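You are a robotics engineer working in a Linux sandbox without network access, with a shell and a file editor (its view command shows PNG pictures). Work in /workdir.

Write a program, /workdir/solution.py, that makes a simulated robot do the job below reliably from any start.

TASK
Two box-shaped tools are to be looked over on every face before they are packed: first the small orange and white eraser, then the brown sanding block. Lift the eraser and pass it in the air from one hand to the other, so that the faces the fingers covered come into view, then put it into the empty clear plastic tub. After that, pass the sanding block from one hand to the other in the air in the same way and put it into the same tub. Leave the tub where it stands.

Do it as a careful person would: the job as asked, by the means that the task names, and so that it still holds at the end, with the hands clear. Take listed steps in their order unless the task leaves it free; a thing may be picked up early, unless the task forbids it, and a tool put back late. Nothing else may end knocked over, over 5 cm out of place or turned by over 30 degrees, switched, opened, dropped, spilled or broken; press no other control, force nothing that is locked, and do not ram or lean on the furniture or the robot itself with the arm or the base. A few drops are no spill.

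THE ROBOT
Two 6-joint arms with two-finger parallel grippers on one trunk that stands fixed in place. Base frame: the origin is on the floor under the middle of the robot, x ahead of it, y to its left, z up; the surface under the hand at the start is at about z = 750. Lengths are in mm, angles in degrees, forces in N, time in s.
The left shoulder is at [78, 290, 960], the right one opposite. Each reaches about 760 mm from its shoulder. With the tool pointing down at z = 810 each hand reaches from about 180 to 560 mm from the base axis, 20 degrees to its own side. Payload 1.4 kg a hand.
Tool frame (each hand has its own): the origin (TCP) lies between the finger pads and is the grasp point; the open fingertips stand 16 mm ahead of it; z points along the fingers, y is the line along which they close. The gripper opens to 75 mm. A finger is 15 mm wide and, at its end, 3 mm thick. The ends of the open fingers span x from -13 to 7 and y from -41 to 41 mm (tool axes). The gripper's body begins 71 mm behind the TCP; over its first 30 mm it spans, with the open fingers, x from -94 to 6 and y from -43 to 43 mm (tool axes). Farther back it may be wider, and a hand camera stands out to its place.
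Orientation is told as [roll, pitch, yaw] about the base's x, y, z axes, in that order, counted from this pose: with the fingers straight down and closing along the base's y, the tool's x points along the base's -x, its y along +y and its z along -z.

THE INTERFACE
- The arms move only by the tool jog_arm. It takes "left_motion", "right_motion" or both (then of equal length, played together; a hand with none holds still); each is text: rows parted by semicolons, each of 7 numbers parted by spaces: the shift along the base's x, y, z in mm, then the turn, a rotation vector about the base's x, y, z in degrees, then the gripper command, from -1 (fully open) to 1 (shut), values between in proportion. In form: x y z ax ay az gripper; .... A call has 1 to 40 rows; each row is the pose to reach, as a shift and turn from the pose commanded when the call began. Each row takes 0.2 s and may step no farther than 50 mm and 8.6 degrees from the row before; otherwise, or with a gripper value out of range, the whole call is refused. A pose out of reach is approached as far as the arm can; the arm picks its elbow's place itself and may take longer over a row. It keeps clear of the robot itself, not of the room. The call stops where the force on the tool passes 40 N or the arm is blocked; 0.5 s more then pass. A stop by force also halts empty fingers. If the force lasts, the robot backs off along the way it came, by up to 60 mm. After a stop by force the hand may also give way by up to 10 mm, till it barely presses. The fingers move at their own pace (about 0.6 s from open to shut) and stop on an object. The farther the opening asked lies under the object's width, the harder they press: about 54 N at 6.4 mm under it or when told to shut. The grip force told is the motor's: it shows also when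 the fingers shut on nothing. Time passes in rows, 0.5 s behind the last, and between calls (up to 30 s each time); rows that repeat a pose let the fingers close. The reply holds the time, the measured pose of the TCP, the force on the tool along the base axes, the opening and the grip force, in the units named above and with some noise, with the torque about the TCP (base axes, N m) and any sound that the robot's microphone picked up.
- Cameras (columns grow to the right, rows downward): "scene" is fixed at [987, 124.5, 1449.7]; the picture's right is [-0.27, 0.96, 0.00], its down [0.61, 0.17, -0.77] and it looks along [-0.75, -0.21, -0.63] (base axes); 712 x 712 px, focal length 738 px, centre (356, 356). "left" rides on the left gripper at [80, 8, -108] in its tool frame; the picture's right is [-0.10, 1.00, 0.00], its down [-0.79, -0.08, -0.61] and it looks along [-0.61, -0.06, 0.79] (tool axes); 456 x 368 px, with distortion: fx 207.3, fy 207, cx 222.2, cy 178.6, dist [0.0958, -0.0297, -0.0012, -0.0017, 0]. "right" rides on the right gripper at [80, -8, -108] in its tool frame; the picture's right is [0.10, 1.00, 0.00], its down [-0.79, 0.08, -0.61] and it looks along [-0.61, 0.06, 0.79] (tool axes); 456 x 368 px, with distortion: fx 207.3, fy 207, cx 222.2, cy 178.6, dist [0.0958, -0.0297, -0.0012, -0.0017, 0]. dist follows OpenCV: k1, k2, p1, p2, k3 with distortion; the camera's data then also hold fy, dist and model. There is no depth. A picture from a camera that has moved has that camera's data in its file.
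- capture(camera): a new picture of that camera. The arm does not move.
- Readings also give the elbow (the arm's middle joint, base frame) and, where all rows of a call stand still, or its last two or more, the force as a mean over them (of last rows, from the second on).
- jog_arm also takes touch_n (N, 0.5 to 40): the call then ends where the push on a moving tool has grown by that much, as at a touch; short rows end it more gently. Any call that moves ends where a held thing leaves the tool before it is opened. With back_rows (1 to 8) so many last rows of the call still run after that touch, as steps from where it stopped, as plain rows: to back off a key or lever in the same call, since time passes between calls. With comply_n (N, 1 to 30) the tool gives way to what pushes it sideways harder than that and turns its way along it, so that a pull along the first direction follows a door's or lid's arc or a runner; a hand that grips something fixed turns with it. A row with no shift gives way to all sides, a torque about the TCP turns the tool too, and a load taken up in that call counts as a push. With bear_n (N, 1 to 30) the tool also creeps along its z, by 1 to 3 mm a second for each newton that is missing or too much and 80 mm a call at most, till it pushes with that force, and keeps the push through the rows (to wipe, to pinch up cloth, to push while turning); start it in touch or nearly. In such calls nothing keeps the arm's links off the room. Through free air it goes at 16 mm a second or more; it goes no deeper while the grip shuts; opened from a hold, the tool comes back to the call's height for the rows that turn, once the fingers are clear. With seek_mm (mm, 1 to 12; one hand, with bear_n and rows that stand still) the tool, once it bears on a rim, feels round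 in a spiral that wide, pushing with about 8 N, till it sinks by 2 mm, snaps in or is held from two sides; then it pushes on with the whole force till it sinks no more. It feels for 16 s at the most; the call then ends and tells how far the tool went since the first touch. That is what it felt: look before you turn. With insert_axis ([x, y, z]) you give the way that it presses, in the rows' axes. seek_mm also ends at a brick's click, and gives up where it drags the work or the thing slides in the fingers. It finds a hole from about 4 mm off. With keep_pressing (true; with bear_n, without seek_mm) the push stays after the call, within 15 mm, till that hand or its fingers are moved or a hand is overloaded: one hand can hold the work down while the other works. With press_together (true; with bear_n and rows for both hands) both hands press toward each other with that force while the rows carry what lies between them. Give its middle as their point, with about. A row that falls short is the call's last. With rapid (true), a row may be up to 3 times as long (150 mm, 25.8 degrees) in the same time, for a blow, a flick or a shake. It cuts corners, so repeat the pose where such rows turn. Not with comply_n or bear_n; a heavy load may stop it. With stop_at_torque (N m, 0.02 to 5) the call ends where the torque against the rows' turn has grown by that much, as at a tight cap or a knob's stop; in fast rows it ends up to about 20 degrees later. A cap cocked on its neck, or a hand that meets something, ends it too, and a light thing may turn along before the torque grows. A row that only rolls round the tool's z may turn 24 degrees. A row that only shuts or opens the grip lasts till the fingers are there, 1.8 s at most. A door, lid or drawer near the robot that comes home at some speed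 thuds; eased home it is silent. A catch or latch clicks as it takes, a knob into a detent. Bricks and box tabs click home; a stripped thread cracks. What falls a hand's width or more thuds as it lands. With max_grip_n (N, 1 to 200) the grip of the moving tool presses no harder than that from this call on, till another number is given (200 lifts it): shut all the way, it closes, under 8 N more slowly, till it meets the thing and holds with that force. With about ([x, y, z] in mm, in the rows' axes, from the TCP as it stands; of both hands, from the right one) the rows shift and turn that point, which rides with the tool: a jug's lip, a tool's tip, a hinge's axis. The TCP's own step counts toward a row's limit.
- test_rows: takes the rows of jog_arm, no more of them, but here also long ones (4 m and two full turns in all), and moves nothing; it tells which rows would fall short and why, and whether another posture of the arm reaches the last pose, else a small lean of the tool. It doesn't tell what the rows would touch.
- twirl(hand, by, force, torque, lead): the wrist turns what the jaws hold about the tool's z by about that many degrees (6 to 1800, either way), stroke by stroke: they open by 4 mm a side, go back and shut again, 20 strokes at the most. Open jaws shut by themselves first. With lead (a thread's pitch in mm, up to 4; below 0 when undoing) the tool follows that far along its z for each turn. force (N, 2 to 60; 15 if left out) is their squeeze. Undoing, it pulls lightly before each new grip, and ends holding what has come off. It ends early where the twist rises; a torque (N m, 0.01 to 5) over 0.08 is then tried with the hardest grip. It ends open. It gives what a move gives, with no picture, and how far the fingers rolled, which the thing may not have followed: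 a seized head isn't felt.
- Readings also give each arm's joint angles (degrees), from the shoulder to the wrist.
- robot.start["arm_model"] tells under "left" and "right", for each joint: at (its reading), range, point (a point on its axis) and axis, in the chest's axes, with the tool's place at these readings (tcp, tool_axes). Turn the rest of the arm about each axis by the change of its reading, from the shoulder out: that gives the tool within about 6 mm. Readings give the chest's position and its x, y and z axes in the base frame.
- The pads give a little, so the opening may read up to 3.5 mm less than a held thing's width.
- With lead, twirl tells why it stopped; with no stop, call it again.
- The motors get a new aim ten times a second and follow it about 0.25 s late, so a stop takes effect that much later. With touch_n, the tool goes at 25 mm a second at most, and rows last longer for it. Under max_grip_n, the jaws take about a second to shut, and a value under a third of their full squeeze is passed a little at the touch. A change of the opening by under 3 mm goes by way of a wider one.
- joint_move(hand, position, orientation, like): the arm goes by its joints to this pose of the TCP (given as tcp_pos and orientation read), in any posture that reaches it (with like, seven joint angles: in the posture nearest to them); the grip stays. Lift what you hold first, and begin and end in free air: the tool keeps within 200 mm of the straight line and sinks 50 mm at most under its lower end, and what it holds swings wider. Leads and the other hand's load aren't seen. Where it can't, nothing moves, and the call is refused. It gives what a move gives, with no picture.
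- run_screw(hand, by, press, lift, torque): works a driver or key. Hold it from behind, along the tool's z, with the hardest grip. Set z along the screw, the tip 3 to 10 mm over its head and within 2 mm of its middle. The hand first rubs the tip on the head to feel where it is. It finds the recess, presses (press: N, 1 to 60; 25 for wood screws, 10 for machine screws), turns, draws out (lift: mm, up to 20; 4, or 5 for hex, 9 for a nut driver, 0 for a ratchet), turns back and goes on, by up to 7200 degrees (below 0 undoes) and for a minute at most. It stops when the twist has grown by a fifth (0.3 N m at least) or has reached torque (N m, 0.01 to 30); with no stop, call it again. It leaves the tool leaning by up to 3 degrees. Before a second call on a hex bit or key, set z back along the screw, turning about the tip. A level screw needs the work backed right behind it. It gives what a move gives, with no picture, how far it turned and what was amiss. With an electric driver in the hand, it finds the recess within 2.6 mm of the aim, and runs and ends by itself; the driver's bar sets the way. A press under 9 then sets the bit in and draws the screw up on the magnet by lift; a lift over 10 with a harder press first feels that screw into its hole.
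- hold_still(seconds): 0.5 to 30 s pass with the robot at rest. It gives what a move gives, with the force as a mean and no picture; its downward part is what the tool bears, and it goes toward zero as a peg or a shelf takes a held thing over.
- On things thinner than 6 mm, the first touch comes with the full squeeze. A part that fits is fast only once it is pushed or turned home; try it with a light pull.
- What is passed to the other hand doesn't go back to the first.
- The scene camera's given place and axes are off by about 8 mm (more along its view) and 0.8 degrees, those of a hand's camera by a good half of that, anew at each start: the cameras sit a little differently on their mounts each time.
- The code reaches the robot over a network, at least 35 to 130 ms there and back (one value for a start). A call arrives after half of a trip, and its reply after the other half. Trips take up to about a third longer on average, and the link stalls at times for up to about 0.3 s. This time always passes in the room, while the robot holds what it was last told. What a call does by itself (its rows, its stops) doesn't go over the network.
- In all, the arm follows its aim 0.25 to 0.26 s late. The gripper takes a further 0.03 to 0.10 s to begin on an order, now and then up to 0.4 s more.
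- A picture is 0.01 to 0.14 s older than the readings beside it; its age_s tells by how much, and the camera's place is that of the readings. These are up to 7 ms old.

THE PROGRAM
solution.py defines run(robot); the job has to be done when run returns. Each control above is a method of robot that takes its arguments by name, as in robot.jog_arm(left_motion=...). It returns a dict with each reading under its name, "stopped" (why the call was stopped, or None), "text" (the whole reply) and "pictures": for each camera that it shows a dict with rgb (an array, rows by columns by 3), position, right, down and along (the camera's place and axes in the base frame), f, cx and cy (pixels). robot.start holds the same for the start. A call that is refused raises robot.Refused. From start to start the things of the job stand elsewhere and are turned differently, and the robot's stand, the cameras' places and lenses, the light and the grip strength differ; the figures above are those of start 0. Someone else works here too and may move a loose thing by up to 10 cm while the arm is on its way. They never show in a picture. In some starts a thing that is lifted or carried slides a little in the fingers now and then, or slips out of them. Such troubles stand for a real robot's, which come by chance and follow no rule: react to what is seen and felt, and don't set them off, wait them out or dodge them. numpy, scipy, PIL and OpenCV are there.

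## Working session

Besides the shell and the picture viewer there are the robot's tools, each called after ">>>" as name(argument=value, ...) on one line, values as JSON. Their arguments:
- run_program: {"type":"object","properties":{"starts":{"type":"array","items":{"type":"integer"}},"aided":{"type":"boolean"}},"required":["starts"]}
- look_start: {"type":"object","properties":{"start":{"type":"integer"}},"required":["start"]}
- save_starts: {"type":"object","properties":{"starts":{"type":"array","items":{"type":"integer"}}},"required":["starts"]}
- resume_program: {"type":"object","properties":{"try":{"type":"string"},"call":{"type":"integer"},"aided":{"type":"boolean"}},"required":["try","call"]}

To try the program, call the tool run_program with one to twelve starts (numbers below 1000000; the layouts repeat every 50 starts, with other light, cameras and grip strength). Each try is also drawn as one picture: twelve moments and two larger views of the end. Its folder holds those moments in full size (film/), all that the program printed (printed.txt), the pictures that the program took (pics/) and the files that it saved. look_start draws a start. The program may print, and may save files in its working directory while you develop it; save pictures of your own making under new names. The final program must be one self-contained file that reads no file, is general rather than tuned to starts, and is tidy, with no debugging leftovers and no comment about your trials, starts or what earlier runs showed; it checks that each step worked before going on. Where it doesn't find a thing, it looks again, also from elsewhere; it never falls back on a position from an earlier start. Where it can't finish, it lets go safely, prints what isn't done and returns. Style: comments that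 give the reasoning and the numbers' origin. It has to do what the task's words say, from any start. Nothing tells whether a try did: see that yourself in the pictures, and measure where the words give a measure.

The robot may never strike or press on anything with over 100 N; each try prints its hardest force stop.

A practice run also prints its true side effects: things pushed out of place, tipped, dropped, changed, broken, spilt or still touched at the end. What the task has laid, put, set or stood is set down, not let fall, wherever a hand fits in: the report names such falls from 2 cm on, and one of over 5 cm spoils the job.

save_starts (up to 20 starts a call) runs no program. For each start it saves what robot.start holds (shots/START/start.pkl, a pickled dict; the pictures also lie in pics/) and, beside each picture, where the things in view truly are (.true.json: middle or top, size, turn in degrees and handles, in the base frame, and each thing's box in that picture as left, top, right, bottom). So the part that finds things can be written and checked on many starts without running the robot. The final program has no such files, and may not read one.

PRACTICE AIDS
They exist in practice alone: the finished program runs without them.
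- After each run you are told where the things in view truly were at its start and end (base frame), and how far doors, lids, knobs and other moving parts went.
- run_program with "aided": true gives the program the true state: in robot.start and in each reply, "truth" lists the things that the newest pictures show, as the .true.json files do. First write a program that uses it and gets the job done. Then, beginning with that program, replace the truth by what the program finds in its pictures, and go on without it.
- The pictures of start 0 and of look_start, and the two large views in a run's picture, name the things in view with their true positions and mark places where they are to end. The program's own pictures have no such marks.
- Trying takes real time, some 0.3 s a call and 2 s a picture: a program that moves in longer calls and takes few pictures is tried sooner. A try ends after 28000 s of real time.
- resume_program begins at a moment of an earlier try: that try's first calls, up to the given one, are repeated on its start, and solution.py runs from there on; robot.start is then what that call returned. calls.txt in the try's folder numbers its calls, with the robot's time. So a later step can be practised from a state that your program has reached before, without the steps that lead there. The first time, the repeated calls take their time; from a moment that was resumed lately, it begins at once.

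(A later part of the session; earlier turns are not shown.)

```bash
cd /workdir; cat src/d_hand.py
```

```text
# ---------------------------------------------------------------- moving a hand

# How far each joint's command can change before friction lets the joint follow (either way
# from the middle), from the difference between commanded and read angles.
PLAY = np.array([0.2, 0.7, 0.35, 0.2, 0.3, 0.2]) * DEG
ROW_TURN, MOST_ROWS = 6.5 * DEG, 40   # under the interface's 8.6 degrees a row; its rows a call
ROW_STRAIN = 0.06                     # a third of the change at which a stretched arm begins to stray
BRISK, GENTLE = 35.0, 8.0             # mm a row: in free air, and close to things


def line(a, b):
    """Closely spaced poses on the straight way from a to b."""
    shift, turn = difference(a, b)
    share = np.linspace(0, 1, 10 + int(np.linalg.norm(shift) + np.linalg.norm(turn) / DEG))[:, None]
    return pose(rot(share * turn) @ a[:3, :3], a[:3, 3] + share * shift)


def camera_pose(picture):
    axes = np.column_stack([picture["right"], picture["down"], picture["along"]])
    return pose(true_axes(axes), picture["position"])


class Hand:
    """One arm with its gripper and camera.  All its poses are as the robot reads them."""

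    def __init__(self, robot, side, readings):
        self.robot, self.side, self.readings = robot, side, readings
        self.arm = Arm(robot.start, side)
        self.grip = -1.0
        self.slack = np.zeros(6)          # where each joint's command stands within its play
        self.box, self.held = None, None  # what it holds, and that box's pose in tool axes
        self.last_look = None             # the picture for which that pose holds
        self.way_out = None               # while it is among things: the pose to go back to
        picture = robot.start["pictures"][side]
        self.given_mount = inverse(self.tool) @ camera_pose(picture)
        quality, mount = fit_mount(picture, self.given_mount, side, self.opening)
        self.mount = mount if quality > SEEN else self.given_mount
        note(side, 'mount', quality) #dev

    @property
    def tool(self):
        axes = Rotation.from_euler("xyz", self.readings[self.side + "_orientation"], degrees=True)
        return pose(axes.as_matrix() @ DOWN, self.readings[self.side + "_tcp_pos"])

    @property
    def opening(self):
        return self.readings[self.side + "_opening"]

    def jog(self, rows):
        text = ";".join(" ".join("%.2f" % value for value in (*row, self.grip)) for row in rows)
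        try:
            self.readings.update(self.robot.jog_arm(**{self.side + "_motion": text}))
        except self.robot.Refused as refusal:
            raise Trouble("a move of the %s hand was refused: %s" % (self.side, refusal))
        if self.readings["stopped"]:
            self.slack = np.zeros(6)
            raise Trouble("the %s hand was stopped: %s" % (self.side, self.readings["stopped"]))

    def set_opening(self, opening):
        grip = 1 - 2 * opening / FULL_OPENING
        if grip != self.grip:
            self.grip = grip
            self.jog(np.zeros((2, 6)))

    def grips(self, box, held):
        """Whether the shut fingers stand on the box, sitting so; the pads give by up to 3.5 mm."""
        width = np.abs(held[1, :3]).round() @ box.size
        return self.grip == 1 and width - 5 < self.opening < width + 3

    def take(self, box, at):
        """Shut the fingers on a box that is seen at this pose."""
        held, opening = centred(inverse(self.tool) @ at), self.opening
        self.set_opening(0)
        note('closed', self.side, self.opening, held[:3, 3]) #dev
        if not self.grips(box, held):
            self.set_opening(opening)
            raise Trouble("the %s hand did not get the %s" % (self.side, box.name))
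        self.box, self.held, self.last_look = box, held, None
        self.look()

    def holds(self):
        """Whether the box that the hand took is still in it."""
        if self.box and not self.grips(self.box, self.held):
            self.box = None
        return self.box is not None

    def let_go(self, opening):
        self.box = None
        self.set_opening(opening)

    def follow(self, path, pace):
        """Run along closely spaced poses, the first of which is where the hand is."""
        shifts = np.linalg.norm(np.diff(path[:, :3, 3], axis=0), axis=1)
        turns = np.linalg.norm(rotvec(inverse(path[:-1]) @ path[1:]), axis=1)
        strains = np.abs(np.diff(self.arm.strain(self.arm.joints(path)), axis=0)).max(1)
        effort = np.append(0, np.cumsum(np.max([shifts / pace, turns / ROW_TURN, strains / ROW_STRAIN], 0)))
        marks = np.linspace(0, effort[-1], 2 + int(effort[-1]))[1:-1]
        poses = path[[0, *np.searchsorted(effort, marks), -1]]
        before = self.arm.joints(self.tool)
        for first in range(0, len(poses) - 1, MOST_ROWS):
            rows = [difference(poses[first], p) for p in poses[first + 1:first + 1 + MOST_ROWS]]
            self.jog([(*shift, *turn / DEG) for shift, turn in rows])
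        # A joint that moved was dragged along, so its command leads by the whole play.
        asked = self.arm.joints(path[-1]) - self.arm.joints(path[0])
        moved = self.arm.joints(self.tool) - before
        self.slack = np.where(moved * np.sign(asked) > 0.25 * PLAY, np.sign(moved) * PLAY,
                              np.clip(self.slack + asked - moved, -PLAY, PLAY))

    def go(self, goal, pace=GENTLE, within=2.0, tries=3):
        """Go straight to a pose, and correct till the reading is within so many mm and degrees.

        Returns False if the hand stays behind, as when it rests on something."""
        if self.arm.margin(goal) < -3:
            raise Trouble("the %s hand cannot reach where it should go" % self.side)
        wanted, in_vain = self.arm.joints(goal), np.zeros(3)
        for _ in range(tries):
            start = self.tool
            if apart(start, goal) < within:
                break
            # Each joint is told to go beyond by the play that it has to take up.
            error = wanted - self.arm.joints(start)
            beyond = np.where(np.abs(error) > 0.05 * DEG, np.sign(error) * PLAY - self.slack, 0)
            self.follow(line(start, self.arm.tool(wanted + beyond)), pace)
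            note('    go', apart(start, goal), apart(self.tool, goal)) #dev
            way, made = (difference(start, end)[0] for end in (goal, self.tool))
            in_vain = in_vain + way if made @ way < 0.3 * way @ way else np.zeros(3)
            # Friction swallows less than this; more would only press harder, so it is taken back.
            if np.linalg.norm(in_vain) > 11:
                self.follow(line(self.tool, nudged(self.tool, -in_vain)), pace)
                note('    STALL', in_vain) #dev
                return False
        return True

    def travel(self, goal):
        """Go a long way by turning all joints evenly, raised wherever that would lead too low."""
        if apart(self.tool, goal) < 15:
            return
        start, end = self.arm.joints(self.tool), self.arm.joints(goal)
        joints = np.linspace(start, end, 10 + int(4 * np.abs(end - start).max() / DEG))
        points, height = gripper_points(FULL_OPENING, 30), TRAVEL_Z
        if self.box:
            # A load that slides may swing down by half its length, so the way arches by that.
            points = np.vstack([points, carry(self.held, self.box.corners)])
            places = self.arm.tool(joints)[:, :2, 3]
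            from_ends = np.linalg.norm(places[:, None] - places[[0, -1]], axis=-1).min(1)
            height = height + np.minimum(from_ends / 2, self.box.size[0] / 2)
        for _ in range(2):
            lowest = carry(self.arm.tool(joints), points)[..., 2].min(1)
            joints = self.arm.raised(joints, np.maximum(height - lowest, 0))
        path = self.arm.tool(joints)
        self.follow(np.concatenate([line(self.tool, path[0]), path, line(path[-1], goal)]), BRISK)
        note(self.side, 'travel off', *difference(self.tool, goal), 'margin', self.arm.margin(path).min()) #dev
        # In free air the hand ends within 20 mm of its goal; farther off, it presses on something.
        if apart(self.tool, goal) > 28:
            self.follow(line(self.tool, nudged(self.tool, difference(goal, self.tool)[0])), BRISK)
            raise Trouble("the %s hand did not get to where it was sent" % self.side)

    def withdraw(self):
        """Go back out from among things."""
        if self.way_out is not None:
            self.follow(line(self.tool, self.way_out), 2 * GENTLE)
            self.way_out = None

    def park(self):
        """Out to the side, clear of the other arm and of the scene camera's view; a load stays over the table."""
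        x, pitch = (420, 20 * DEG) if self.box else (300, 0)
        self.travel(pose(rot(-pitch * Y) @ DOWN, (x, 460 * SIDE[self.side], 980)))

    def look(self, aloft=False):
        """A new picture from the hand's camera, with the hand's own parts and its load masked."""
        picture = self.robot.capture(camera=self.side)["pictures"][self.side]
        tool = camera_pose(picture) @ inverse(self.given_mount)
        view = View(picture, tool @ self.mount)
        view.pivot, view.aloft = tool[:3, 3], aloft or self.box is not None
        view.hidden = view.cover([carry(tool, piece) for piece in gripper_pieces(self.opening)], 3)
        view.picture = picture #dev
        if self.box:
            self.check_load(view, tool)
            view.hidden |= view.cover([carry(tool @ self.held, self.box.corners)], 4)
        return view

    def inspect_load(self):
        """Learn how the box sits now, before a plan is made for it."""
        with contextlib.suppress(Misfit):
            self.look()

    def check_load(self, view, tool):
        """Make sure that the box is still held, and that it sits as it did."""
        box, before = self.box, self.held
        if not self.holds():
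            raise Trouble("the %s hand has lost the %s" % (self.side, box.name))
        self.last_look = self.last_look or view
        if self.last_look is view or looks_the_same(view, self.last_look, box, tool @ before):
            show(view, 'same', box, tool @ self.held, 1, extra=(tool, before)) #dev
            return
        self.last_look = view
        quality, self.held = refit_held(view, tool, box, before)
        show(view, 'load', box, tool @ self.held, quality, extra=(tool, before)) #dev
        note('load', self.side, quality, self.held[:3, 3], rotvec(self.held @ lengthwise(self.held)) / DEG, 'op', self.opening) #dev
        if apart(before, self.held) > 5:
            raise Misfit("the %s has shifted in the %s hand" % (box.name, self.side))


class Watch:
    """A thing at rest as one hand's camera sees it, while that hand closes in on it.

    The hand's errors of reading go into the pose that it sees, so they cancel when the hand is
    steered by that pose.  Goals are tool poses in the thing's own axes."""

    def __init__(self, hand, model, at, in_front=None):
        self.hand, self.model, self.at, self.in_front = hand, model, at, in_front
        self.first_axes = at[:3, :3]
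        self.up = upper_side(at)[1] @ at[:3, :3] if in_front is None else None

    def look(self, least=SEEN):
        # One picture tells a box's turn only roughly; tied to the first look's, it cannot creep.
        prior = near(pose(self.first_axes, self.at[:3, 3]), 5, 2 * DEG)
        view = self.hand.look(aloft=self.in_front is not None)
        quality, at = track(view, self.model, self.at, prior, 8, self.in_front)
        show(view, 'watch', self.model, at, quality, self.in_front, extra=(self.at, self.first_axes)) #dev
        note('watch', self.model.name, quality, difference(self.at, at)[0], difference(self.at, at)[1] / DEG) #dev
        if quality < least:
            raise Trouble("the %s is not where the %s hand last saw it" % (self.model.name, self.hand.side))
        if quality > SEEN:
            self.at = at

    def advance(self, goal, **options):
        """Move to a goal.  A standing thing that seems tilted shows by how much the hand's own tilt
        is misread; the shift is turned back by that, so that the hand goes truly down and not askew."""
        shift, turn = difference(self.hand.tool, self.at @ goal)
        if self.up is not None:
            shift = rot(turn_onto(self.at[:3, :3] @ self.up, Z)) @ shift
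        return self.hand.go(nudged(self.hand.tool, shift, turn), **options)

    def steer(self, goal, looks, within=3.0, least=SEEN):
        """Move and look in turn till the hand is seen to be at the goal, within so many mm and degrees."""
        free = self.advance(goal)
        for _ in range(looks):
            self.look(least)
            note('  steer', difference(self.hand.tool, self.at @ goal)[0], difference(self.hand.tool, self.at @ goal)[1] / DEG) #dev
            # A hand that rests on something only a little short of its goal is there.
            if apart(self.hand.tool, self.at @ goal) < (within if free else 2 * within):
                return
            if not free:
                raise Trouble("the %s hand is held up on its way to the %s" % (self.hand.side, self.model.name))
            free = self.advance(goal)

    def way_out(self, way):
        """The pose above the hand's present one, along a way that is given in the thing's axes."""
        level = rot(turn_onto(self.at[:3, :3] @ self.up, Z)) @ self.at[:3, :3]
        return nudged(self.hand.tool, HOVER * level @ way)
```

```bash
cd /workdir; cat src/a_head.py src/b_vision.py
```

```text
"""Pass an eraser and then a sanding block from hand to hand and set both down in a tub.

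One hand picks a box up by its two sides, near one end.  The other takes the free end by
top and bottom, so every face that was covered comes into view, and stands the box in the tub.

The arms are soft and their readings are off by some millimetres and degrees, so each grasp
and each setting down is steered by the camera of the hand that does it: an outline model of
the thing is fitted to the picture, which gives the thing's pose relative to the fingers.

Poses are 4 x 4 matrices in the base frame.  Lengths are in mm, angles in radians (written
as so many DEG).  A box's own axes are x along its length, y across it and z through it.
"""
import contextlib
import itertools

import cv2
import numpy as np
from scipy.ndimage import gaussian_filter1d
from scipy.optimize import differential_evolution
from scipy.spatial.transform import Rotation

DEG = np.pi / 180
X, Y, Z = np.eye(3)
TABLE_Z = 750.0                       # from the robot's description
SIDE = {"left": 1, "right": -1}       # sign of y on each arm's side
OTHER = {"left": "right", "right": "left"}


class Trouble(Exception):
    """A step did not work; the text says which."""


class Misfit(Trouble):
    """A box does not sit in the fingers as the plan needs it to; nothing else has changed."""


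# ---------------------------------------------------------------- poses

def rot(vector):
    vector = np.array(vector, float)
    return Rotation.from_rotvec(vector.reshape(-1, 3)).as_matrix().reshape(vector.shape + (3,))


def rotvec(matrix):
    return Rotation.from_matrix(np.array(matrix[..., :3, :3])).as_rotvec()


def true_axes(rounded):
    """The rotation nearest to axes that were told with few digits."""
    return Rotation.from_matrix(rounded).as_matrix()


def pose(axes=np.eye(3), place=(0, 0, 0)):
    """Pose, or stack of poses, from axes and origin."""
    axes, place = np.asarray(axes, float), np.asarray(place, float)
    result = np.zeros(np.broadcast_shapes(axes.shape[:-2], place.shape[:-1]) + (4, 4))
    result[..., :3, :3], result[..., :3, 3], result[..., 3, 3] = axes, place, 1
    return result


def inverse(p):
    return np.linalg.inv(p)


def carry(p, points):
    """Points given in the frame p (or in each of a stack of frames), told in p's parent frame."""
    return points @ np.swapaxes(p[..., :3, :3], -1, -2) + p[..., None, :3, 3]


def turned(axis, angle):
    """Pose, or stack of poses, that is a pure turn about an axis."""
    return pose(rot(np.multiply.outer(angle, axis)))


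def nudged(p, shift=(0, 0, 0), turn=(0, 0, 0)):
    """p shifted along and turned about the parent's axes; the turn is about p's own origin."""
    return pose(rot(turn) @ p[:3, :3], p[:3, 3] + shift)


def difference(a, b):
    """Shift and turn that take pose a to pose b."""
    return b[:3, 3] - a[:3, 3], rotvec(b[:3, :3] @ a[:3, :3].T)


def apart(a, b):
    """The larger of the distance in mm and the angle in degrees between two poses."""
    shift, turn = difference(a, b)
    return max(np.linalg.norm(shift), np.linalg.norm(turn) / DEG)


def unit(v):
    return v / np.maximum(np.linalg.norm(v, axis=-1, keepdims=True), 1e-9)


def frame(x, z):
    """Axes with this z and with x as near the given one as may be."""
    z = unit(np.array(z, float))
    y = unit(np.cross(z, x))
    return np.column_stack([np.cross(y, z), y, z])


def turn_onto(a, b):
    """Shortest turn that takes the unit vector a to the unit vector b."""
    return unit(np.cross(a, b)) * np.arccos(np.clip(a @ b, -1, 1))


def angle_about(axis, a, b):
    """Angle of the turn about a unit axis that takes direction a toward b; a and b may be stacks."""
    return np.arctan2(np.cross(a, b) @ axis, (a * b).sum(-1) - (a @ axis) * (b @ axis))


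def upper_side(p):
    """Index and direction of the axis of p that points most nearly up."""
    index = int(np.argmax(np.abs(p[2, :3])))
    return index, p[:3, index] * np.sign(p[2, index])


DOWN = np.diag([-1.0, 1.0, -1.0])     # tool axes at orientation [0, 0, 0]
RIGHT_ANGLES = np.rint(Rotation.create_group("O").as_matrix())


def squaring(p, axes):
    """The turn by right angles that, put after p, brings its axes nearest to these."""
    return pose(RIGHT_ANGLES[np.argmax(np.einsum("ij,nij->n", p[:3, :3].T @ axes, RIGHT_ANGLES))])


def shifted(x=0.0, y=0.0, z=0.0):
    """Pose, or stack of poses, that is a pure shift."""
    return pose(place=np.stack(np.broadcast_arrays(x, y, z), -1))


# ---------------------------------------------------------------- the gripper's shape

# Side view of a finger in tool axes: z, x of its slanting back edge, thickness.  The front
# edge is straight, at x = 7.  Tip and body are as described; the rest is measured in pictures.
FINGER = np.array([(16, -6, 3), (2, -19, 5), (-12, -31, 8), (-25, -43, 14),
                   (-45, -72, 23), (-52, -90, 26), (-71, -94, 26)], float)
FINGER_FRONT, FINGER_TIP = 7.0, 16.0
FULL_OPENING = 75.0
PAD = np.array([(x, 0, z) for z, back in ((16, -6), (8, -13), (0, -20)) for x in (back, 0, 7)], float)

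# Edges of the left gripper's fingers as its camera sees them, triangulated from pictures at
# several openings: (side in y, outer or inner edge, corners as x, distance from the pad, z).
# The right gripper is the mirror image.
FINGER_EDGES = (
    (-1, 1, [(6.6, 2.6, 14.2), (7.2, 7.0, -13.1), (6.8, 25.1, -54.9), (6.1, 25.7, -62.0)]),
    (-1, -1, [(-3.7, 0.2, 16.1), (-17.5, 0.1, 1.0), (-41.7, 1.6, -26.6)]),
    (1, 1, [(7.6, 2.0, 15.1), (7.4, 7.3, -13.0), (6.3, 23.9, -50.8), (4.5, 24.9, -68.2)]),
    (1, -1, [(-2.5, -0.1, 13.1), (-16.9, 0.2, -0.2), (-40.8, 1.9, -26.8)]))

# The hand camera, a 20 mm cube standing on its edge, and its stalk: x and z in tool axes.
CAMERA_OUTLINE = ((86, -101), (101, -116), (71, -116), (50, -112), (25, -112))


def corners(low, high):
    return np.array(list(itertools.product(*zip(low, high))), float)


def gripper_pieces(opening):
    """The gripper as convex pieces, each given by its corners in tool axes."""
    pieces = [corners((-94, -45, -101), (FINGER_FRONT, 45, -64))]
    for side in (-1, 1):
        rings = [[(x, side * (opening / 2 + t), z) for x in (back, FINGER_FRONT) for t in (0, thick)]
                 for z, back, thick in FINGER]
        pieces += [np.array(a + b) for a, b in zip(rings, rings[1:])]
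    return pieces


def gripper_points(opening, spacing=9):
    """Points along the gripper's edges in tool axes, the fingertips' eight corners first."""
    zs = np.linspace(FINGER_TIP, FINGER[-1, 0], 1 + int(np.ptp(FINGER[:, 0]) / spacing))
    backs, thicks = (np.interp(-zs, -FINGER[:, 0], FINGER[:, i]) for i in (1, 2))
    points = [(x, side * (opening / 2 + t), z) for z, back, thick in zip(zs, backs, thicks)
              for x in (back, FINGER_FRONT) for t in (0, thick) for side in (-1, 1)]
    points += [(x, y, -71) for x in (-94, -44, FINGER_FRONT) for y in (-43, 0, 43)]
    return np.array(points + [(x, y, z) for x, z in CAMERA_OUTLINE for y in (-19, 19)])


def gripper_distance(points, opening):
    """About how far points in tool axes are from the fingers and the space between them."""
    x, y, z = np.moveaxis(points, -1, 0)
    back, thick = (np.interp(-z, -FINGER[:, 0], FINGER[:, i]) for i in (1, 2))
    return beyond(np.stack([x - FINGER_FRONT, back - x, np.abs(y) - opening / 2 - thick, z - FINGER_TIP], -1))


# ---------------------------------------------------------------- pictures

ORANGE, PALE, DARK = range(3)


class View:
    """A picture, the pose of its camera, and the colour maps in which edges are sought."""

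    def __init__(self, picture, camera):
        self.camera = camera
        self.lens = np.array([[picture["f"], 0, picture["cx"]],
                              [0, picture.get("fy", picture["f"]), picture["cy"]], [0, 0, 1]])
        self.dist = np.array(picture.get("dist", np.zeros(5)), float)
        r, g, b = cv2.split(cv2.GaussianBlur(picture["rgb"].astype(np.float32), (0, 0), 0.6))
        # R - G is two to five times as high on cork and sleeve as on the wood and shows
        # little of the cork's grain; the bound by G - B keeps pure red things out.
        # Blue is low on the wood and high on white rubber and on the tub's plastic.
        orange = np.clip(np.minimum(r - g, 2 * (g - b)), 0, None)
        self.maps = np.array([orange, b, 255 - (r + g + b) / 3])
        self.height, self.width = r.shape
        self.hidden = np.zeros(r.shape, np.uint8)
        self.pivot = None      # a hand camera's pose errs about this point; None for a fixed one
        self.aloft = False     # whether the box that is sought in it is held in the air

    def depth(self, points):
        return (points - self.camera[:3, 3]) @ self.camera[:3, 2]

    def pixels(self, points):
        local = (points - self.camera[:3, 3]) @ self.camera[:3, :3]
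        # The lens formula folds back far outside the picture, so such points are held at its rim.
        flat = local[..., :2] / np.maximum(local[..., 2:], 1.0)
        flat /= np.maximum(np.linalg.norm(flat, axis=-1, keepdims=True) / 1.7, 1)
        x, y = flat[..., 0], flat[..., 1]
        k1, k2, p1, p2, k3 = self.dist
        r2 = x * x + y * y
        gain = 1 + r2 * (k1 + r2 * (k2 + r2 * k3))
        bent = np.stack([x * gain + 2 * p1 * x * y + p2 * (r2 + 2 * x * x),
                         y * gain + 2 * p2 * x * y + p1 * (r2 + 2 * y * y)], -1)
        return bent * np.diag(self.lens)[:2] + self.lens[:2, 2]

    def ray(self, pixel):
        """Line of sight through a pixel, scaled to one mm of depth."""
        flat = cv2.undistortPoints(np.array(pixel, float).reshape(1, 1, 2), self.lens, self.dist)
        return self.camera[:3, :3] @ np.append(flat.ravel(), 1)

    def on_level(self, pixel, z):
        ray = self.ray(pixel)
        return self.camera[:3, 3] + ray * (z - self.camera[2, 3]) / min(ray[2], -1e-3)

    def cover(self, pieces, margin=2):
        """Mask of what these convex pieces hide, widened by a margin in pixels."""
        mask = np.zeros_like(self.hidden)
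        for piece in pieces:
            piece = piece[self.depth(piece) > 10]
            if len(piece) >= 3:
                cv2.fillConvexPoly(mask, cv2.convexHull(np.rint(self.pixels(piece)).astype(np.int32)), 1)
        return cv2.dilate(mask, np.ones((2 * margin + 1,) * 2, np.uint8))

    def clear(self, pixels, mask):
        u, v = np.rint(pixels).astype(int).T
        inside = (u > 2) & (v > 2) & (u < self.width - 3) & (v < self.height - 3)
        return inside & (mask[np.clip(v, 0, self.height - 1), np.clip(u, 0, self.width - 1)] == 0)

    def read(self, colours, pixels):
        """Map values at pixels (samples x places x 2), each sample in its own colour map."""
        values = np.zeros(pixels.shape[:-1], np.float32)
        for colour in np.unique(colours):
            rows = colours == colour
            values[rows] = cv2.remap(self.maps[colour], pixels[rows].astype(np.float32), None,
                                     cv2.INTER_LINEAR, borderMode=cv2.BORDER_REPLICATE)
        return values


# ---------------------------------------------------------------- fitting outlines

STEP, CREASE, LINE = range(3)     # colour falls outward; colour changes either way; a bright line
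LINE_WIDTH = 5.0                  # of the tub's rim and of the seam round its floor, as pictured


class Outline:
    """Points on the edges that a model shows to a camera, in the model's own axes.

    inward leads from each point across the face that it borders, to that face's far edge."""

    def __init__(self):
        self.points, self.along, self.inward = (np.zeros((0, 3)) for _ in range(3))
        self.colour, self.kind = np.zeros(0, int), np.zeros(0, int)

    def add(self, start, end, inward, colour, kind, spacing):
        count = max(2, int(round(np.linalg.norm(end - start) / spacing)))
        share = (np.arange(count)[:, None] + 0.5) / count
        self.points = np.vstack([self.points, start + share * (end - start)])
        self.along = np.vstack([self.along, np.tile(unit(end - start), (count, 1))])
        self.inward = np.vstack([self.inward, np.tile(inward, (count, 1))])
        self.colour = np.append(self.colour, [colour] * count)
        self.kind = np.append(self.kind, [kind] * count)


class Traced:
    """An outline at a pose as it falls in a picture, without the points that are hidden."""

    def __init__(self, view, model, at, in_front=None):
        outline = model.outline(carry(inverse(at), view.camera[None, :3, 3])[0])
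        world = carry(at, outline.points)
        pixels = view.pixels(world)
        mask = view.hidden if in_front is None else view.hidden | view.cover(
            [carry(at, piece) for piece in in_front], 3)
        keep = view.clear(pixels, mask) & (view.depth(world) > 20)
        self.share_shown = keep.mean() if len(keep) else 0.0
        self.points, self.pixels = outline.points[keep], pixels[keep]
        self.colour, self.kind = outline.colour[keep], outline.kind[keep]
        # White rubber is paler than the table, but in the air it may be darker than what is behind it.
        self.either_way = (self.kind == CREASE) | (view.aloft & (self.colour == PALE) & (self.kind == STEP))
        self.along = unit(view.pixels(carry(at, self.points + outline.along[keep])) - self.pixels)
        normal = self.along[:, ::-1] * (1, -1)
        across = ((view.pixels(carry(at, self.points + outline.inward[keep])) - self.pixels)
                  * normal).sum(1)
        self.normal = normal * np.where(across > 0, -1, 1)[:, None]      # points outward
        self.face_width = np.abs(across)
        self.scale = view.lens[0, 0] / view.depth(world[keep])           # pixels per mm

    def contrast(self, view, shifts):
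        """How well the outline, moved by each of these pixel shifts, parts thing from ground."""
        use = self.kind != CREASE
        if use.sum() < 6:
            return np.zeros(len(shifts))
        line = (self.kind[use] == LINE)[:, None]
        reach = np.where(line, LINE_WIDTH * self.scale[use, None], 2.5) * self.normal[use]
        middle = self.pixels[use, None] + shifts
        inner, centre, outer = (view.read(self.colour[use], middle + k * reach[:, None])
                                for k in (-1, 0, 1))
        high = np.where(line, centre, inner)
        low = np.where(line, (inner + outer) / 2, outer)
        # Capped, so that many fair edges count for more than a few strong ones.
        cap = np.where(line, 0.08, np.where(self.colour[use, None] == DARK, 0.04, 0.4))
        least = np.where(self.either_way[use, None], 0, -0.5)
        return np.clip((high - low) / (high + low + 10) / cap, least, 1).mean(0)

    def edges(self, view, radius, any_side=False):
        """For each point: the offset of the best edge along its normal, and that edge's strength.

        Strength is about 1 for a plain edge and 0 where there is none."""
        line = self.kind == LINE
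< truncated lines 329-545 >
... triangulated from pictures.
    STEPS = ((0, 33), (15, 50), (25, 80))
    UNDERSIDE = 23.0

    def distance(self, local):
        return np.min([beyond(np.stack([back - local[..., 0], local[..., 2] - top], -1))
                       for back, top in self.STEPS], 0)


TUB, BOARD = Tub(), Board()


# ---------------------------------------------------------------- finding things

AREA = ((230, -620), (780, 620))      # x and y of what the two arms can reach on the table
# Share of an outline that must lie on edges: where the thing is expected, where it is the
# best of a search, and for a search to end at once.
SEEN, FAIR, SURE = 0.6, 0.7, 0.8


def in_area(point):
    return bool(np.all(point[:2] > AREA[0]) and np.all(point[:2] < AREA[1]))


def orange_spots(view, box):
    """Pixels at the middle of orange patches of about this box's size, cut at many levels."""
    smooth = cv2.GaussianBlur(view.maps[ORANGE], (0, 0), 1.0) * (view.hidden == 0)
    length = box.stretches[0][1] - box.stretches[0][0]
    spots = []
    for level in np.geomspace(110, 9, 12):
        count, _, stats, middles = cv2.connectedComponentsWithStats((smooth > level).astype(np.uint8))
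        for index in np.flatnonzero(stats[1:, cv2.CC_STAT_AREA] > 40) + 1:
            place = view.on_level(middles[index], TABLE_Z + box.size[2] / 2)
            scale = view.lens[0, 0] / max(view.depth(place), 1)
            share = stats[index, cv2.CC_STAT_AREA] / scale ** 2 / (length * box.size[1])
            if in_area(place) and 0.25 < share < 2.0 and all(
                    np.linalg.norm(middles[index] - spot) > 0.15 * length * scale for spot in spots):
                spots.append(middles[index])
    return spots


def track(view, model, guess, prior, reach=0, in_front=None):
    """Fit a thing that is within reach mm of the guess: (quality, pose)."""
    def fit_from(start, first_radii):
        at, quality = refine(view, model, start, prior, in_front, first_radii + (4, 3, 2, 2, 1.5))
        # A fit that goes far against what is known is a look-alike.
        return quality - 0.15 * max(0.0, np.abs(prior(at)).max() - 2.5), at

    starts = [guess]
    if reach:
        facing = guess[:3, np.argmax(np.abs(view.camera[:3, 2] @ guess[:3, :3]))]
        pixels = int(np.clip(reach * view.lens[0, 0] / max(view.depth(guess[:3, 3]), 1), 4, 50))
        tries = [nudged(guess, turn=angle * DEG * facing) for angle in (-8, -4, 0, 4, 8)]
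        starts += [at for _, at in slide(view, model, tries, pixels, in_front=in_front)[:2]]
    # A wide first search mends a guess that is off in depth; a narrow one is not led astray by clutter.
    quality, best = best_of(fit_from(at, radii) for at in starts for radii in ((6,), (20, 14, 9, 6)))
    if reach and quality < SURE:
        # An edge may have caught on its neighbour; a jolt along the thing or the line of sight frees it.
        sight = unit(best[:3, 3] - view.camera[:3, 3])
        jolts = [along * best[:3, 0] + depth * sight for along in (-12, -6, 0, 6, 12) for depth in (-12, 0, 12)]
        return best_of([(quality, best)] + [fit_from(nudged(best, jolt), ()) for jolt in jolts])
    return quality, best


def best_of(fits):
    return max(fits, key=lambda fit: fit[0], default=(0.0, None))


def likeliest(fits):
    """The best fit of a box; of two that are about as good, the one in which it lies flatter."""
    return max(fits, key=lambda fit: fit[0] + 0.04 * upper_side(fit[1])[0], default=(0.0, None))


def refind_box(view, box, guess, floor):
    """Fit a box near a guess from afar, which may have mistaken flat for on its side."""
    fits = []
    for roll in (0, 90 * DEG):
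        at = guess @ turned(X, roll)
        at[2, 3] = floor + box.size[upper_side(at)[0]] / 2
        fits.append(track(view, box, at, resting(view, at, at[2, 3]), 30))
    return likeliest(fits)


def find_offered(view, box, guess, reach, in_front):
    """Fit a box that the other hand holds out: (quality, pose).

    reach tells how many mm it may be from the guess, across the picture and in depth."""
    def likeliest_of(tries, pixels, count):
        found = [(score * likeness(view, box, at, in_front), at)
                 for score, at in slide(view, box, tries, pixels, in_front=in_front)]
        return [at for _, at in sorted(found, key=lambda item: -item[0])[:count]]

    def doubt(at):
        off = difference(guess, at)[0] @ axes / (reach[0], reach[0], reach[1])
        return 0.2 * max(0.0, np.linalg.norm(off) - 0.5) ** 2

    # First the place in the picture, cell by cell, since clutter may have stronger edges; then depth and turn.
    axes = frame(view.camera[:3, 0], guess[:3, 3] - view.camera[:3, 3])
    cells = 28 * np.arange(-(reach[0] // 28), reach[0] // 28 + 1)
    places = likeliest_of([nudged(guess, axes @ shift) for shift in itertools.product(
        cells, cells, reach[1] * np.array([-0.6, 0, 0.6]))], 16, 4)
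    starts = likeliest_of([nudged(at, depth * unit(at[:3, 3] - view.camera[:3, 3]), angle * DEG * axes[:, 2])
                           for at in places for depth in (-20, 0, 20) for angle in (-7, 0, 7)], 6, 4)
    fits = [track(view, box, at, near(pose(guess[:3, :3], at[:3, 3]), 20, 5 * DEG), 8, in_front)
            for at in starts + [guess]]
    return best_of((quality * likeness(view, box, at, in_front) - doubt(at), at) for quality, at in fits)


def sleeve_moves(view, before, at):
    """By how many pixels points on the ends of the held eraser's sleeve have moved since an earlier picture."""
    traced = Traced(view, ERASER, at)
    (now, plain, _), (then, was_plain, _) = (traced.edges(v, 8, any_side=True) for v in (view, before))
    ends = (traced.colour == ORANGE) & np.isin(traced.points[:, 0], ERASER.stretches[0][:2])
    return np.abs(now - then)[ends & (plain > 0.8) & (was_plain > 0.8)]


def grain_moves(view, before, at):
    """By how many pixels patches of the held block's grain have moved up or down since an earlier picture."""
    half, reach = 8, 12
    inside = (view.cover([carry(at, BLOCK.corners)], 0) > view.hidden).astype(np.uint8)
    inside = cv2.erode(inside, np.ones((2 * half - 1,) * 2), borderValue=0)
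    # The logarithm, less its local mean, does not depend on the light.
    logs = (np.log(265 - v.maps[DARK]) for v in (view, before))
    now, then = (cv2.copyMakeBorder(v - cv2.GaussianBlur(v, (0, 0), 2), *4 * [reach + half], cv2.BORDER_CONSTANT)
                 for v in logs)
    spots = cv2.goodFeaturesToTrack(then[reach + half:-reach - half, reach + half:-reach - half], 40, 0.1, half,
                                    mask=inside, blockSize=half)
    moves = []
    for u, v in [] if spots is None else spots[:, 0].astype(int):
        window = np.s_[v:v + 2 * (reach + half), u:u + 2 * (reach + half)]
        patch = then[window][reach:-reach, reach:-reach]
        _, best, _, where = cv2.minMaxLoc(cv2.matchTemplate(now[window], patch, cv2.TM_CCOEFF_NORMED))
        if best > 0.7:
            moves.append(abs(where[1] - reach))
    return moves


def looks_the_same(view, before, box, at):
    """Whether a held box lies at the same pixels as in an earlier picture, whatever is behind it.

    A slide of 2 mm shows as about 2 pixels on the eraser and 4 on the block, which is nearer to the camera."""
    moves, most = (sleeve_moves(view, before, at), 2) if box is ERASER else (grain_moves(view, before, at), 4)
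    looks_the_same.moves = np.round(sorted(moves), 1) #dev
    return len(moves) >= 5 and np.percentile(moves, 80) <= most


def refit_held(view, tool, box, held):
    """Where a box sits between the pads, which leave it free only to slide and turn in their plane.

    Returns (quality, pose in tool axes); the pose stays as it was if none suits the picture."""
    guess = tool @ held
    prior = near(guess, np.array([6, 1, 6]), np.array([1, 8, 1]) * DEG, tool[:3, :3])
    # Its weight draws it out of the fingers and turns it about the patch that the pads press.
    tries = [tool @ shifted(z=8 + deeper) @ turned(Y, angle * DEG) @ shifted(z=-8) @ held
             for angle in range(-35, 8, 7) for deeper in (0, 6, 12)]
    starts = [guess] + [tool @ centred(inverse(tool) @ at) for _, at in slide(view, box, tries, 16, 4)[:6]]
    fits = [refine(view, box, at, prior, None, (8, 6, 4, 3, 2, 2, 1.5)) for at in starts]
    # A small slide is far likelier than a large one, and a turn against its weight is a false fit.
    at, quality = max((fit for fit in fits if difference(guess, fit[0])[1] @ tool[:3, 1] < 7 * DEG),
                      key=lambda fit: fit[1] - (apart(fit[0], guess) / 50) ** 2, default=(guess, 0.0))
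    return quality, centred(inverse(tool) @ at) if quality > SEEN else held


def centred(held):
    """A box's pose in tool axes as the shut pads leave it: midway between them and square to them."""
    across = held[:3, np.argmax(np.abs(held[1, :3]))]
    return pose(rot(turn_onto(across * np.sign(across[1]), Y)) @ held[:3, :3], held[:3, 3] * (1, 0, 1))


def likeness(view, box, at, in_front=()):
    """From 0 to 1: whether the box at this pose is more orange than its surroundings, and a pale stretch paler."""
    shown = (view.hidden | view.cover([carry(at, piece) for piece in in_front])) == 0
    outer, wide = (view.cover([carry(at, box.corners)], margin) for margin in (2, 8))
    orange, *pale = (view.cover([carry(at, corners((low, *-box.size[1:] / 2), (high, *box.size[1:] / 2)))], 0) & shown
                     for low, high, _, _ in box.stretches)
    around = (wide > outer) & shown
    if not orange.any() or not around.any():
        return 0.0
    filled = np.mean(view.maps[ORANGE][orange > 0] > 1.2 * np.median(view.maps[ORANGE][around]) + 4)
    # White rubber has over twice the sleeve's blue, even in shadow; a sliver of it tells nothing.
    paler = [np.median(view.maps[PALE][part > orange]) / (np.median(view.maps[PALE][orange > 0]) + 1)
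             for part in pale if (part > orange).sum() > 25]
    return min(1.0, filled / 0.7, *(max(ratio - 1, 0) / 0.6 for ratio in paler))


def find_box(view, box, ruled_out=()):
    """Best fit of a box that lies flat, on a long side or on an end: (quality, pose)."""
    stretch = (box.stretches[0][0] + box.stretches[0][1]) / 2
    turns = np.arange(0, 180 if stretch == 0 else 360, 15) * DEG

    def credit(at):
        """Clutter, above all at the picture's rim, has outlines that fit as well as the true one."""
        return likeness(view, box, at) * min(1.0, Traced(view, box, at).share_shown / 0.8)

    guesses = []
    for spot in orange_spots(view, box):
        for lying in (np.eye(3), rot(90 * DEG * X), rot(90 * DEG * Y)):
            height = TABLE_Z + np.abs(lying[2]) @ box.size / 2
            place = view.on_level(spot, height + stretch * lying[2, 0])
            tries = [pose(rot(turn * Z) @ lying, place) @ pose(place=-stretch * X) for turn in turns]
            reach = 2 * int(np.clip(box.size[0] / 16 * view.lens[0, 0] / view.depth(place), 2, 10))
            guesses += [(score * credit(at), at, height)
                        for score, at in slide(view, box, tries, reach)[:2]
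                        if all(np.linalg.norm(at[:2, 3] - place) > 25 for place in ruled_out)]
    guesses.sort(key=lambda item: -item[0])
    fits = [track(view, box, at, resting(view, at, height)) for _, at, height in guesses[:6]]
    return likeliest((quality * credit(at), at) for quality, at in fits)


def find_tub(view, guess=None, reach=60):
    """Best fit of the tub, anywhere or within reach of a guess: (quality, pose).

    Its rim is first sought in a plan view at rim height."""
    def allowed(places):
        return guess is None or np.linalg.norm(places[..., :2] - guess[:2, 3], axis=-1) < reach

    cell = 2.5
    xs, ys = (np.arange(AREA[0][i] - 60, AREA[1][i], cell) for i in (0, 1))
    grid = np.stack(np.broadcast_arrays(xs[:, None], ys, TABLE_Z + TUB.RIM[3]), -1)
    pixels = view.pixels(grid)
    plan = np.log(view.read(np.full(len(xs), PALE), pixels) + 15)
    lines = cv2.morphologyEx(cv2.GaussianBlur(plan, (0, 0), 0.8), cv2.MORPH_TOPHAT, np.ones((7, 7)))
    lines = np.minimum(lines, 0.15) * view.clear(pixels.reshape(-1, 2), view.hidden).reshape(lines.shape)
    guesses = []
    for turn in np.arange(0, 180, 6) * DEG:
        ring = np.rint((TUB.ring(TUB.RIM) @ rot(turn * Z).T)[:, ::-1][:, 1:] / cell + 50).astype(np.int32)
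        thin, wide = (cv2.polylines(np.zeros((101, 101), np.float32), [ring], True, 1, w) for w in (2, 8))
        score = cv2.filter2D(lines, -1, thin / thin.sum() - wide / wide.sum(), borderType=cv2.BORDER_CONSTANT)
        score *= allowed(grid)
        for _ in range(2):
            i, j = np.unravel_index(np.argmax(score), score.shape)
            guesses.append((score[i, j], pose(rot(turn * Z), (xs[i], ys[j], TABLE_Z))))
            score[max(i - 12, 0):i + 12, max(j - 12, 0):j + 12] = 0
    guesses.sort(key=lambda item: -item[0])
    fits = [track(view, TUB, at, resting(view, at, TABLE_Z)) for _, at in guesses[:6]]
    if guess is not None:
        fits.append(track(view, TUB, guess, resting(view, guess, TABLE_Z), reach / 2))
    return best_of(fit for fit in fits if allowed(fit[1][:3, 3]))


def find_board(view, site, reach, width):
    """The board's pose, if a long step from dark to pale crosses the x axis of site within reach; else None."""
    xs, ys = np.arange(-reach, reach, 2.0), np.arange(-width / 2, width / 2, 5.0)
    # From the robot's side the board's pale flank shows, so there the step is at its lower edge.
    height = BOARD.UNDERSIDE if (inverse(site) @ view.camera)[0, 3] < 0 else BOARD.STEPS[0][1]
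    pixels = view.pixels(carry(site, np.stack(np.broadcast_arrays(xs[:, None], ys, height), -1)))
    plan = np.log(view.read(np.full(len(xs), PALE), pixels) + 15)
    shown = view.clear(pixels.reshape(-1, 2), view.hidden).reshape(plan.shape)
    shown = shown[4:] & shown[:-4]
    # In blue the board is over twice as bright as the wood, and the tub's plastic is not.
    steps = (np.clip((plan[4:] - plan[:-4]) / np.log(2.5), 0, 1) ** 2 * shown).sum(1) / np.maximum(shown.sum(1), 12)
    best = np.argmax(gaussian_filter1d(steps, 1))
    return site @ shifted(x=xs[best + 2]) if steps[best] > 0.35 else None


def fit_mount(picture, given, side, opening):
    """Where a hand's camera truly sits in tool axes, from the fingers in its picture.

    Returns (quality, mount).  The given mount is off by about 4 mm and half a degree."""
    view, fingers = View(picture, given), Fingers(side, opening)
    depths = [pose(place=d * given[:3, 2]) for d in np.arange(-12, 13, 3)]
    spread = [nudged(p, a * given[:3, 0] + b * given[:3, 1]) for p in depths for a in (-5, 0, 5) for b in (-5, 0, 5)]
    doubt = near(given, 4, 0.5 * DEG)
    fits = [refine(view, fingers, at, lambda p: doubt(inverse(p) @ given), None, (4, 3, 2, 1.5, 1.5))
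            for _, at in slide(view, fingers, spread, 4)[:3]]
    at, quality = max(fits, key=lambda fit: fit[1])
    return quality, inverse(at) @ given
```

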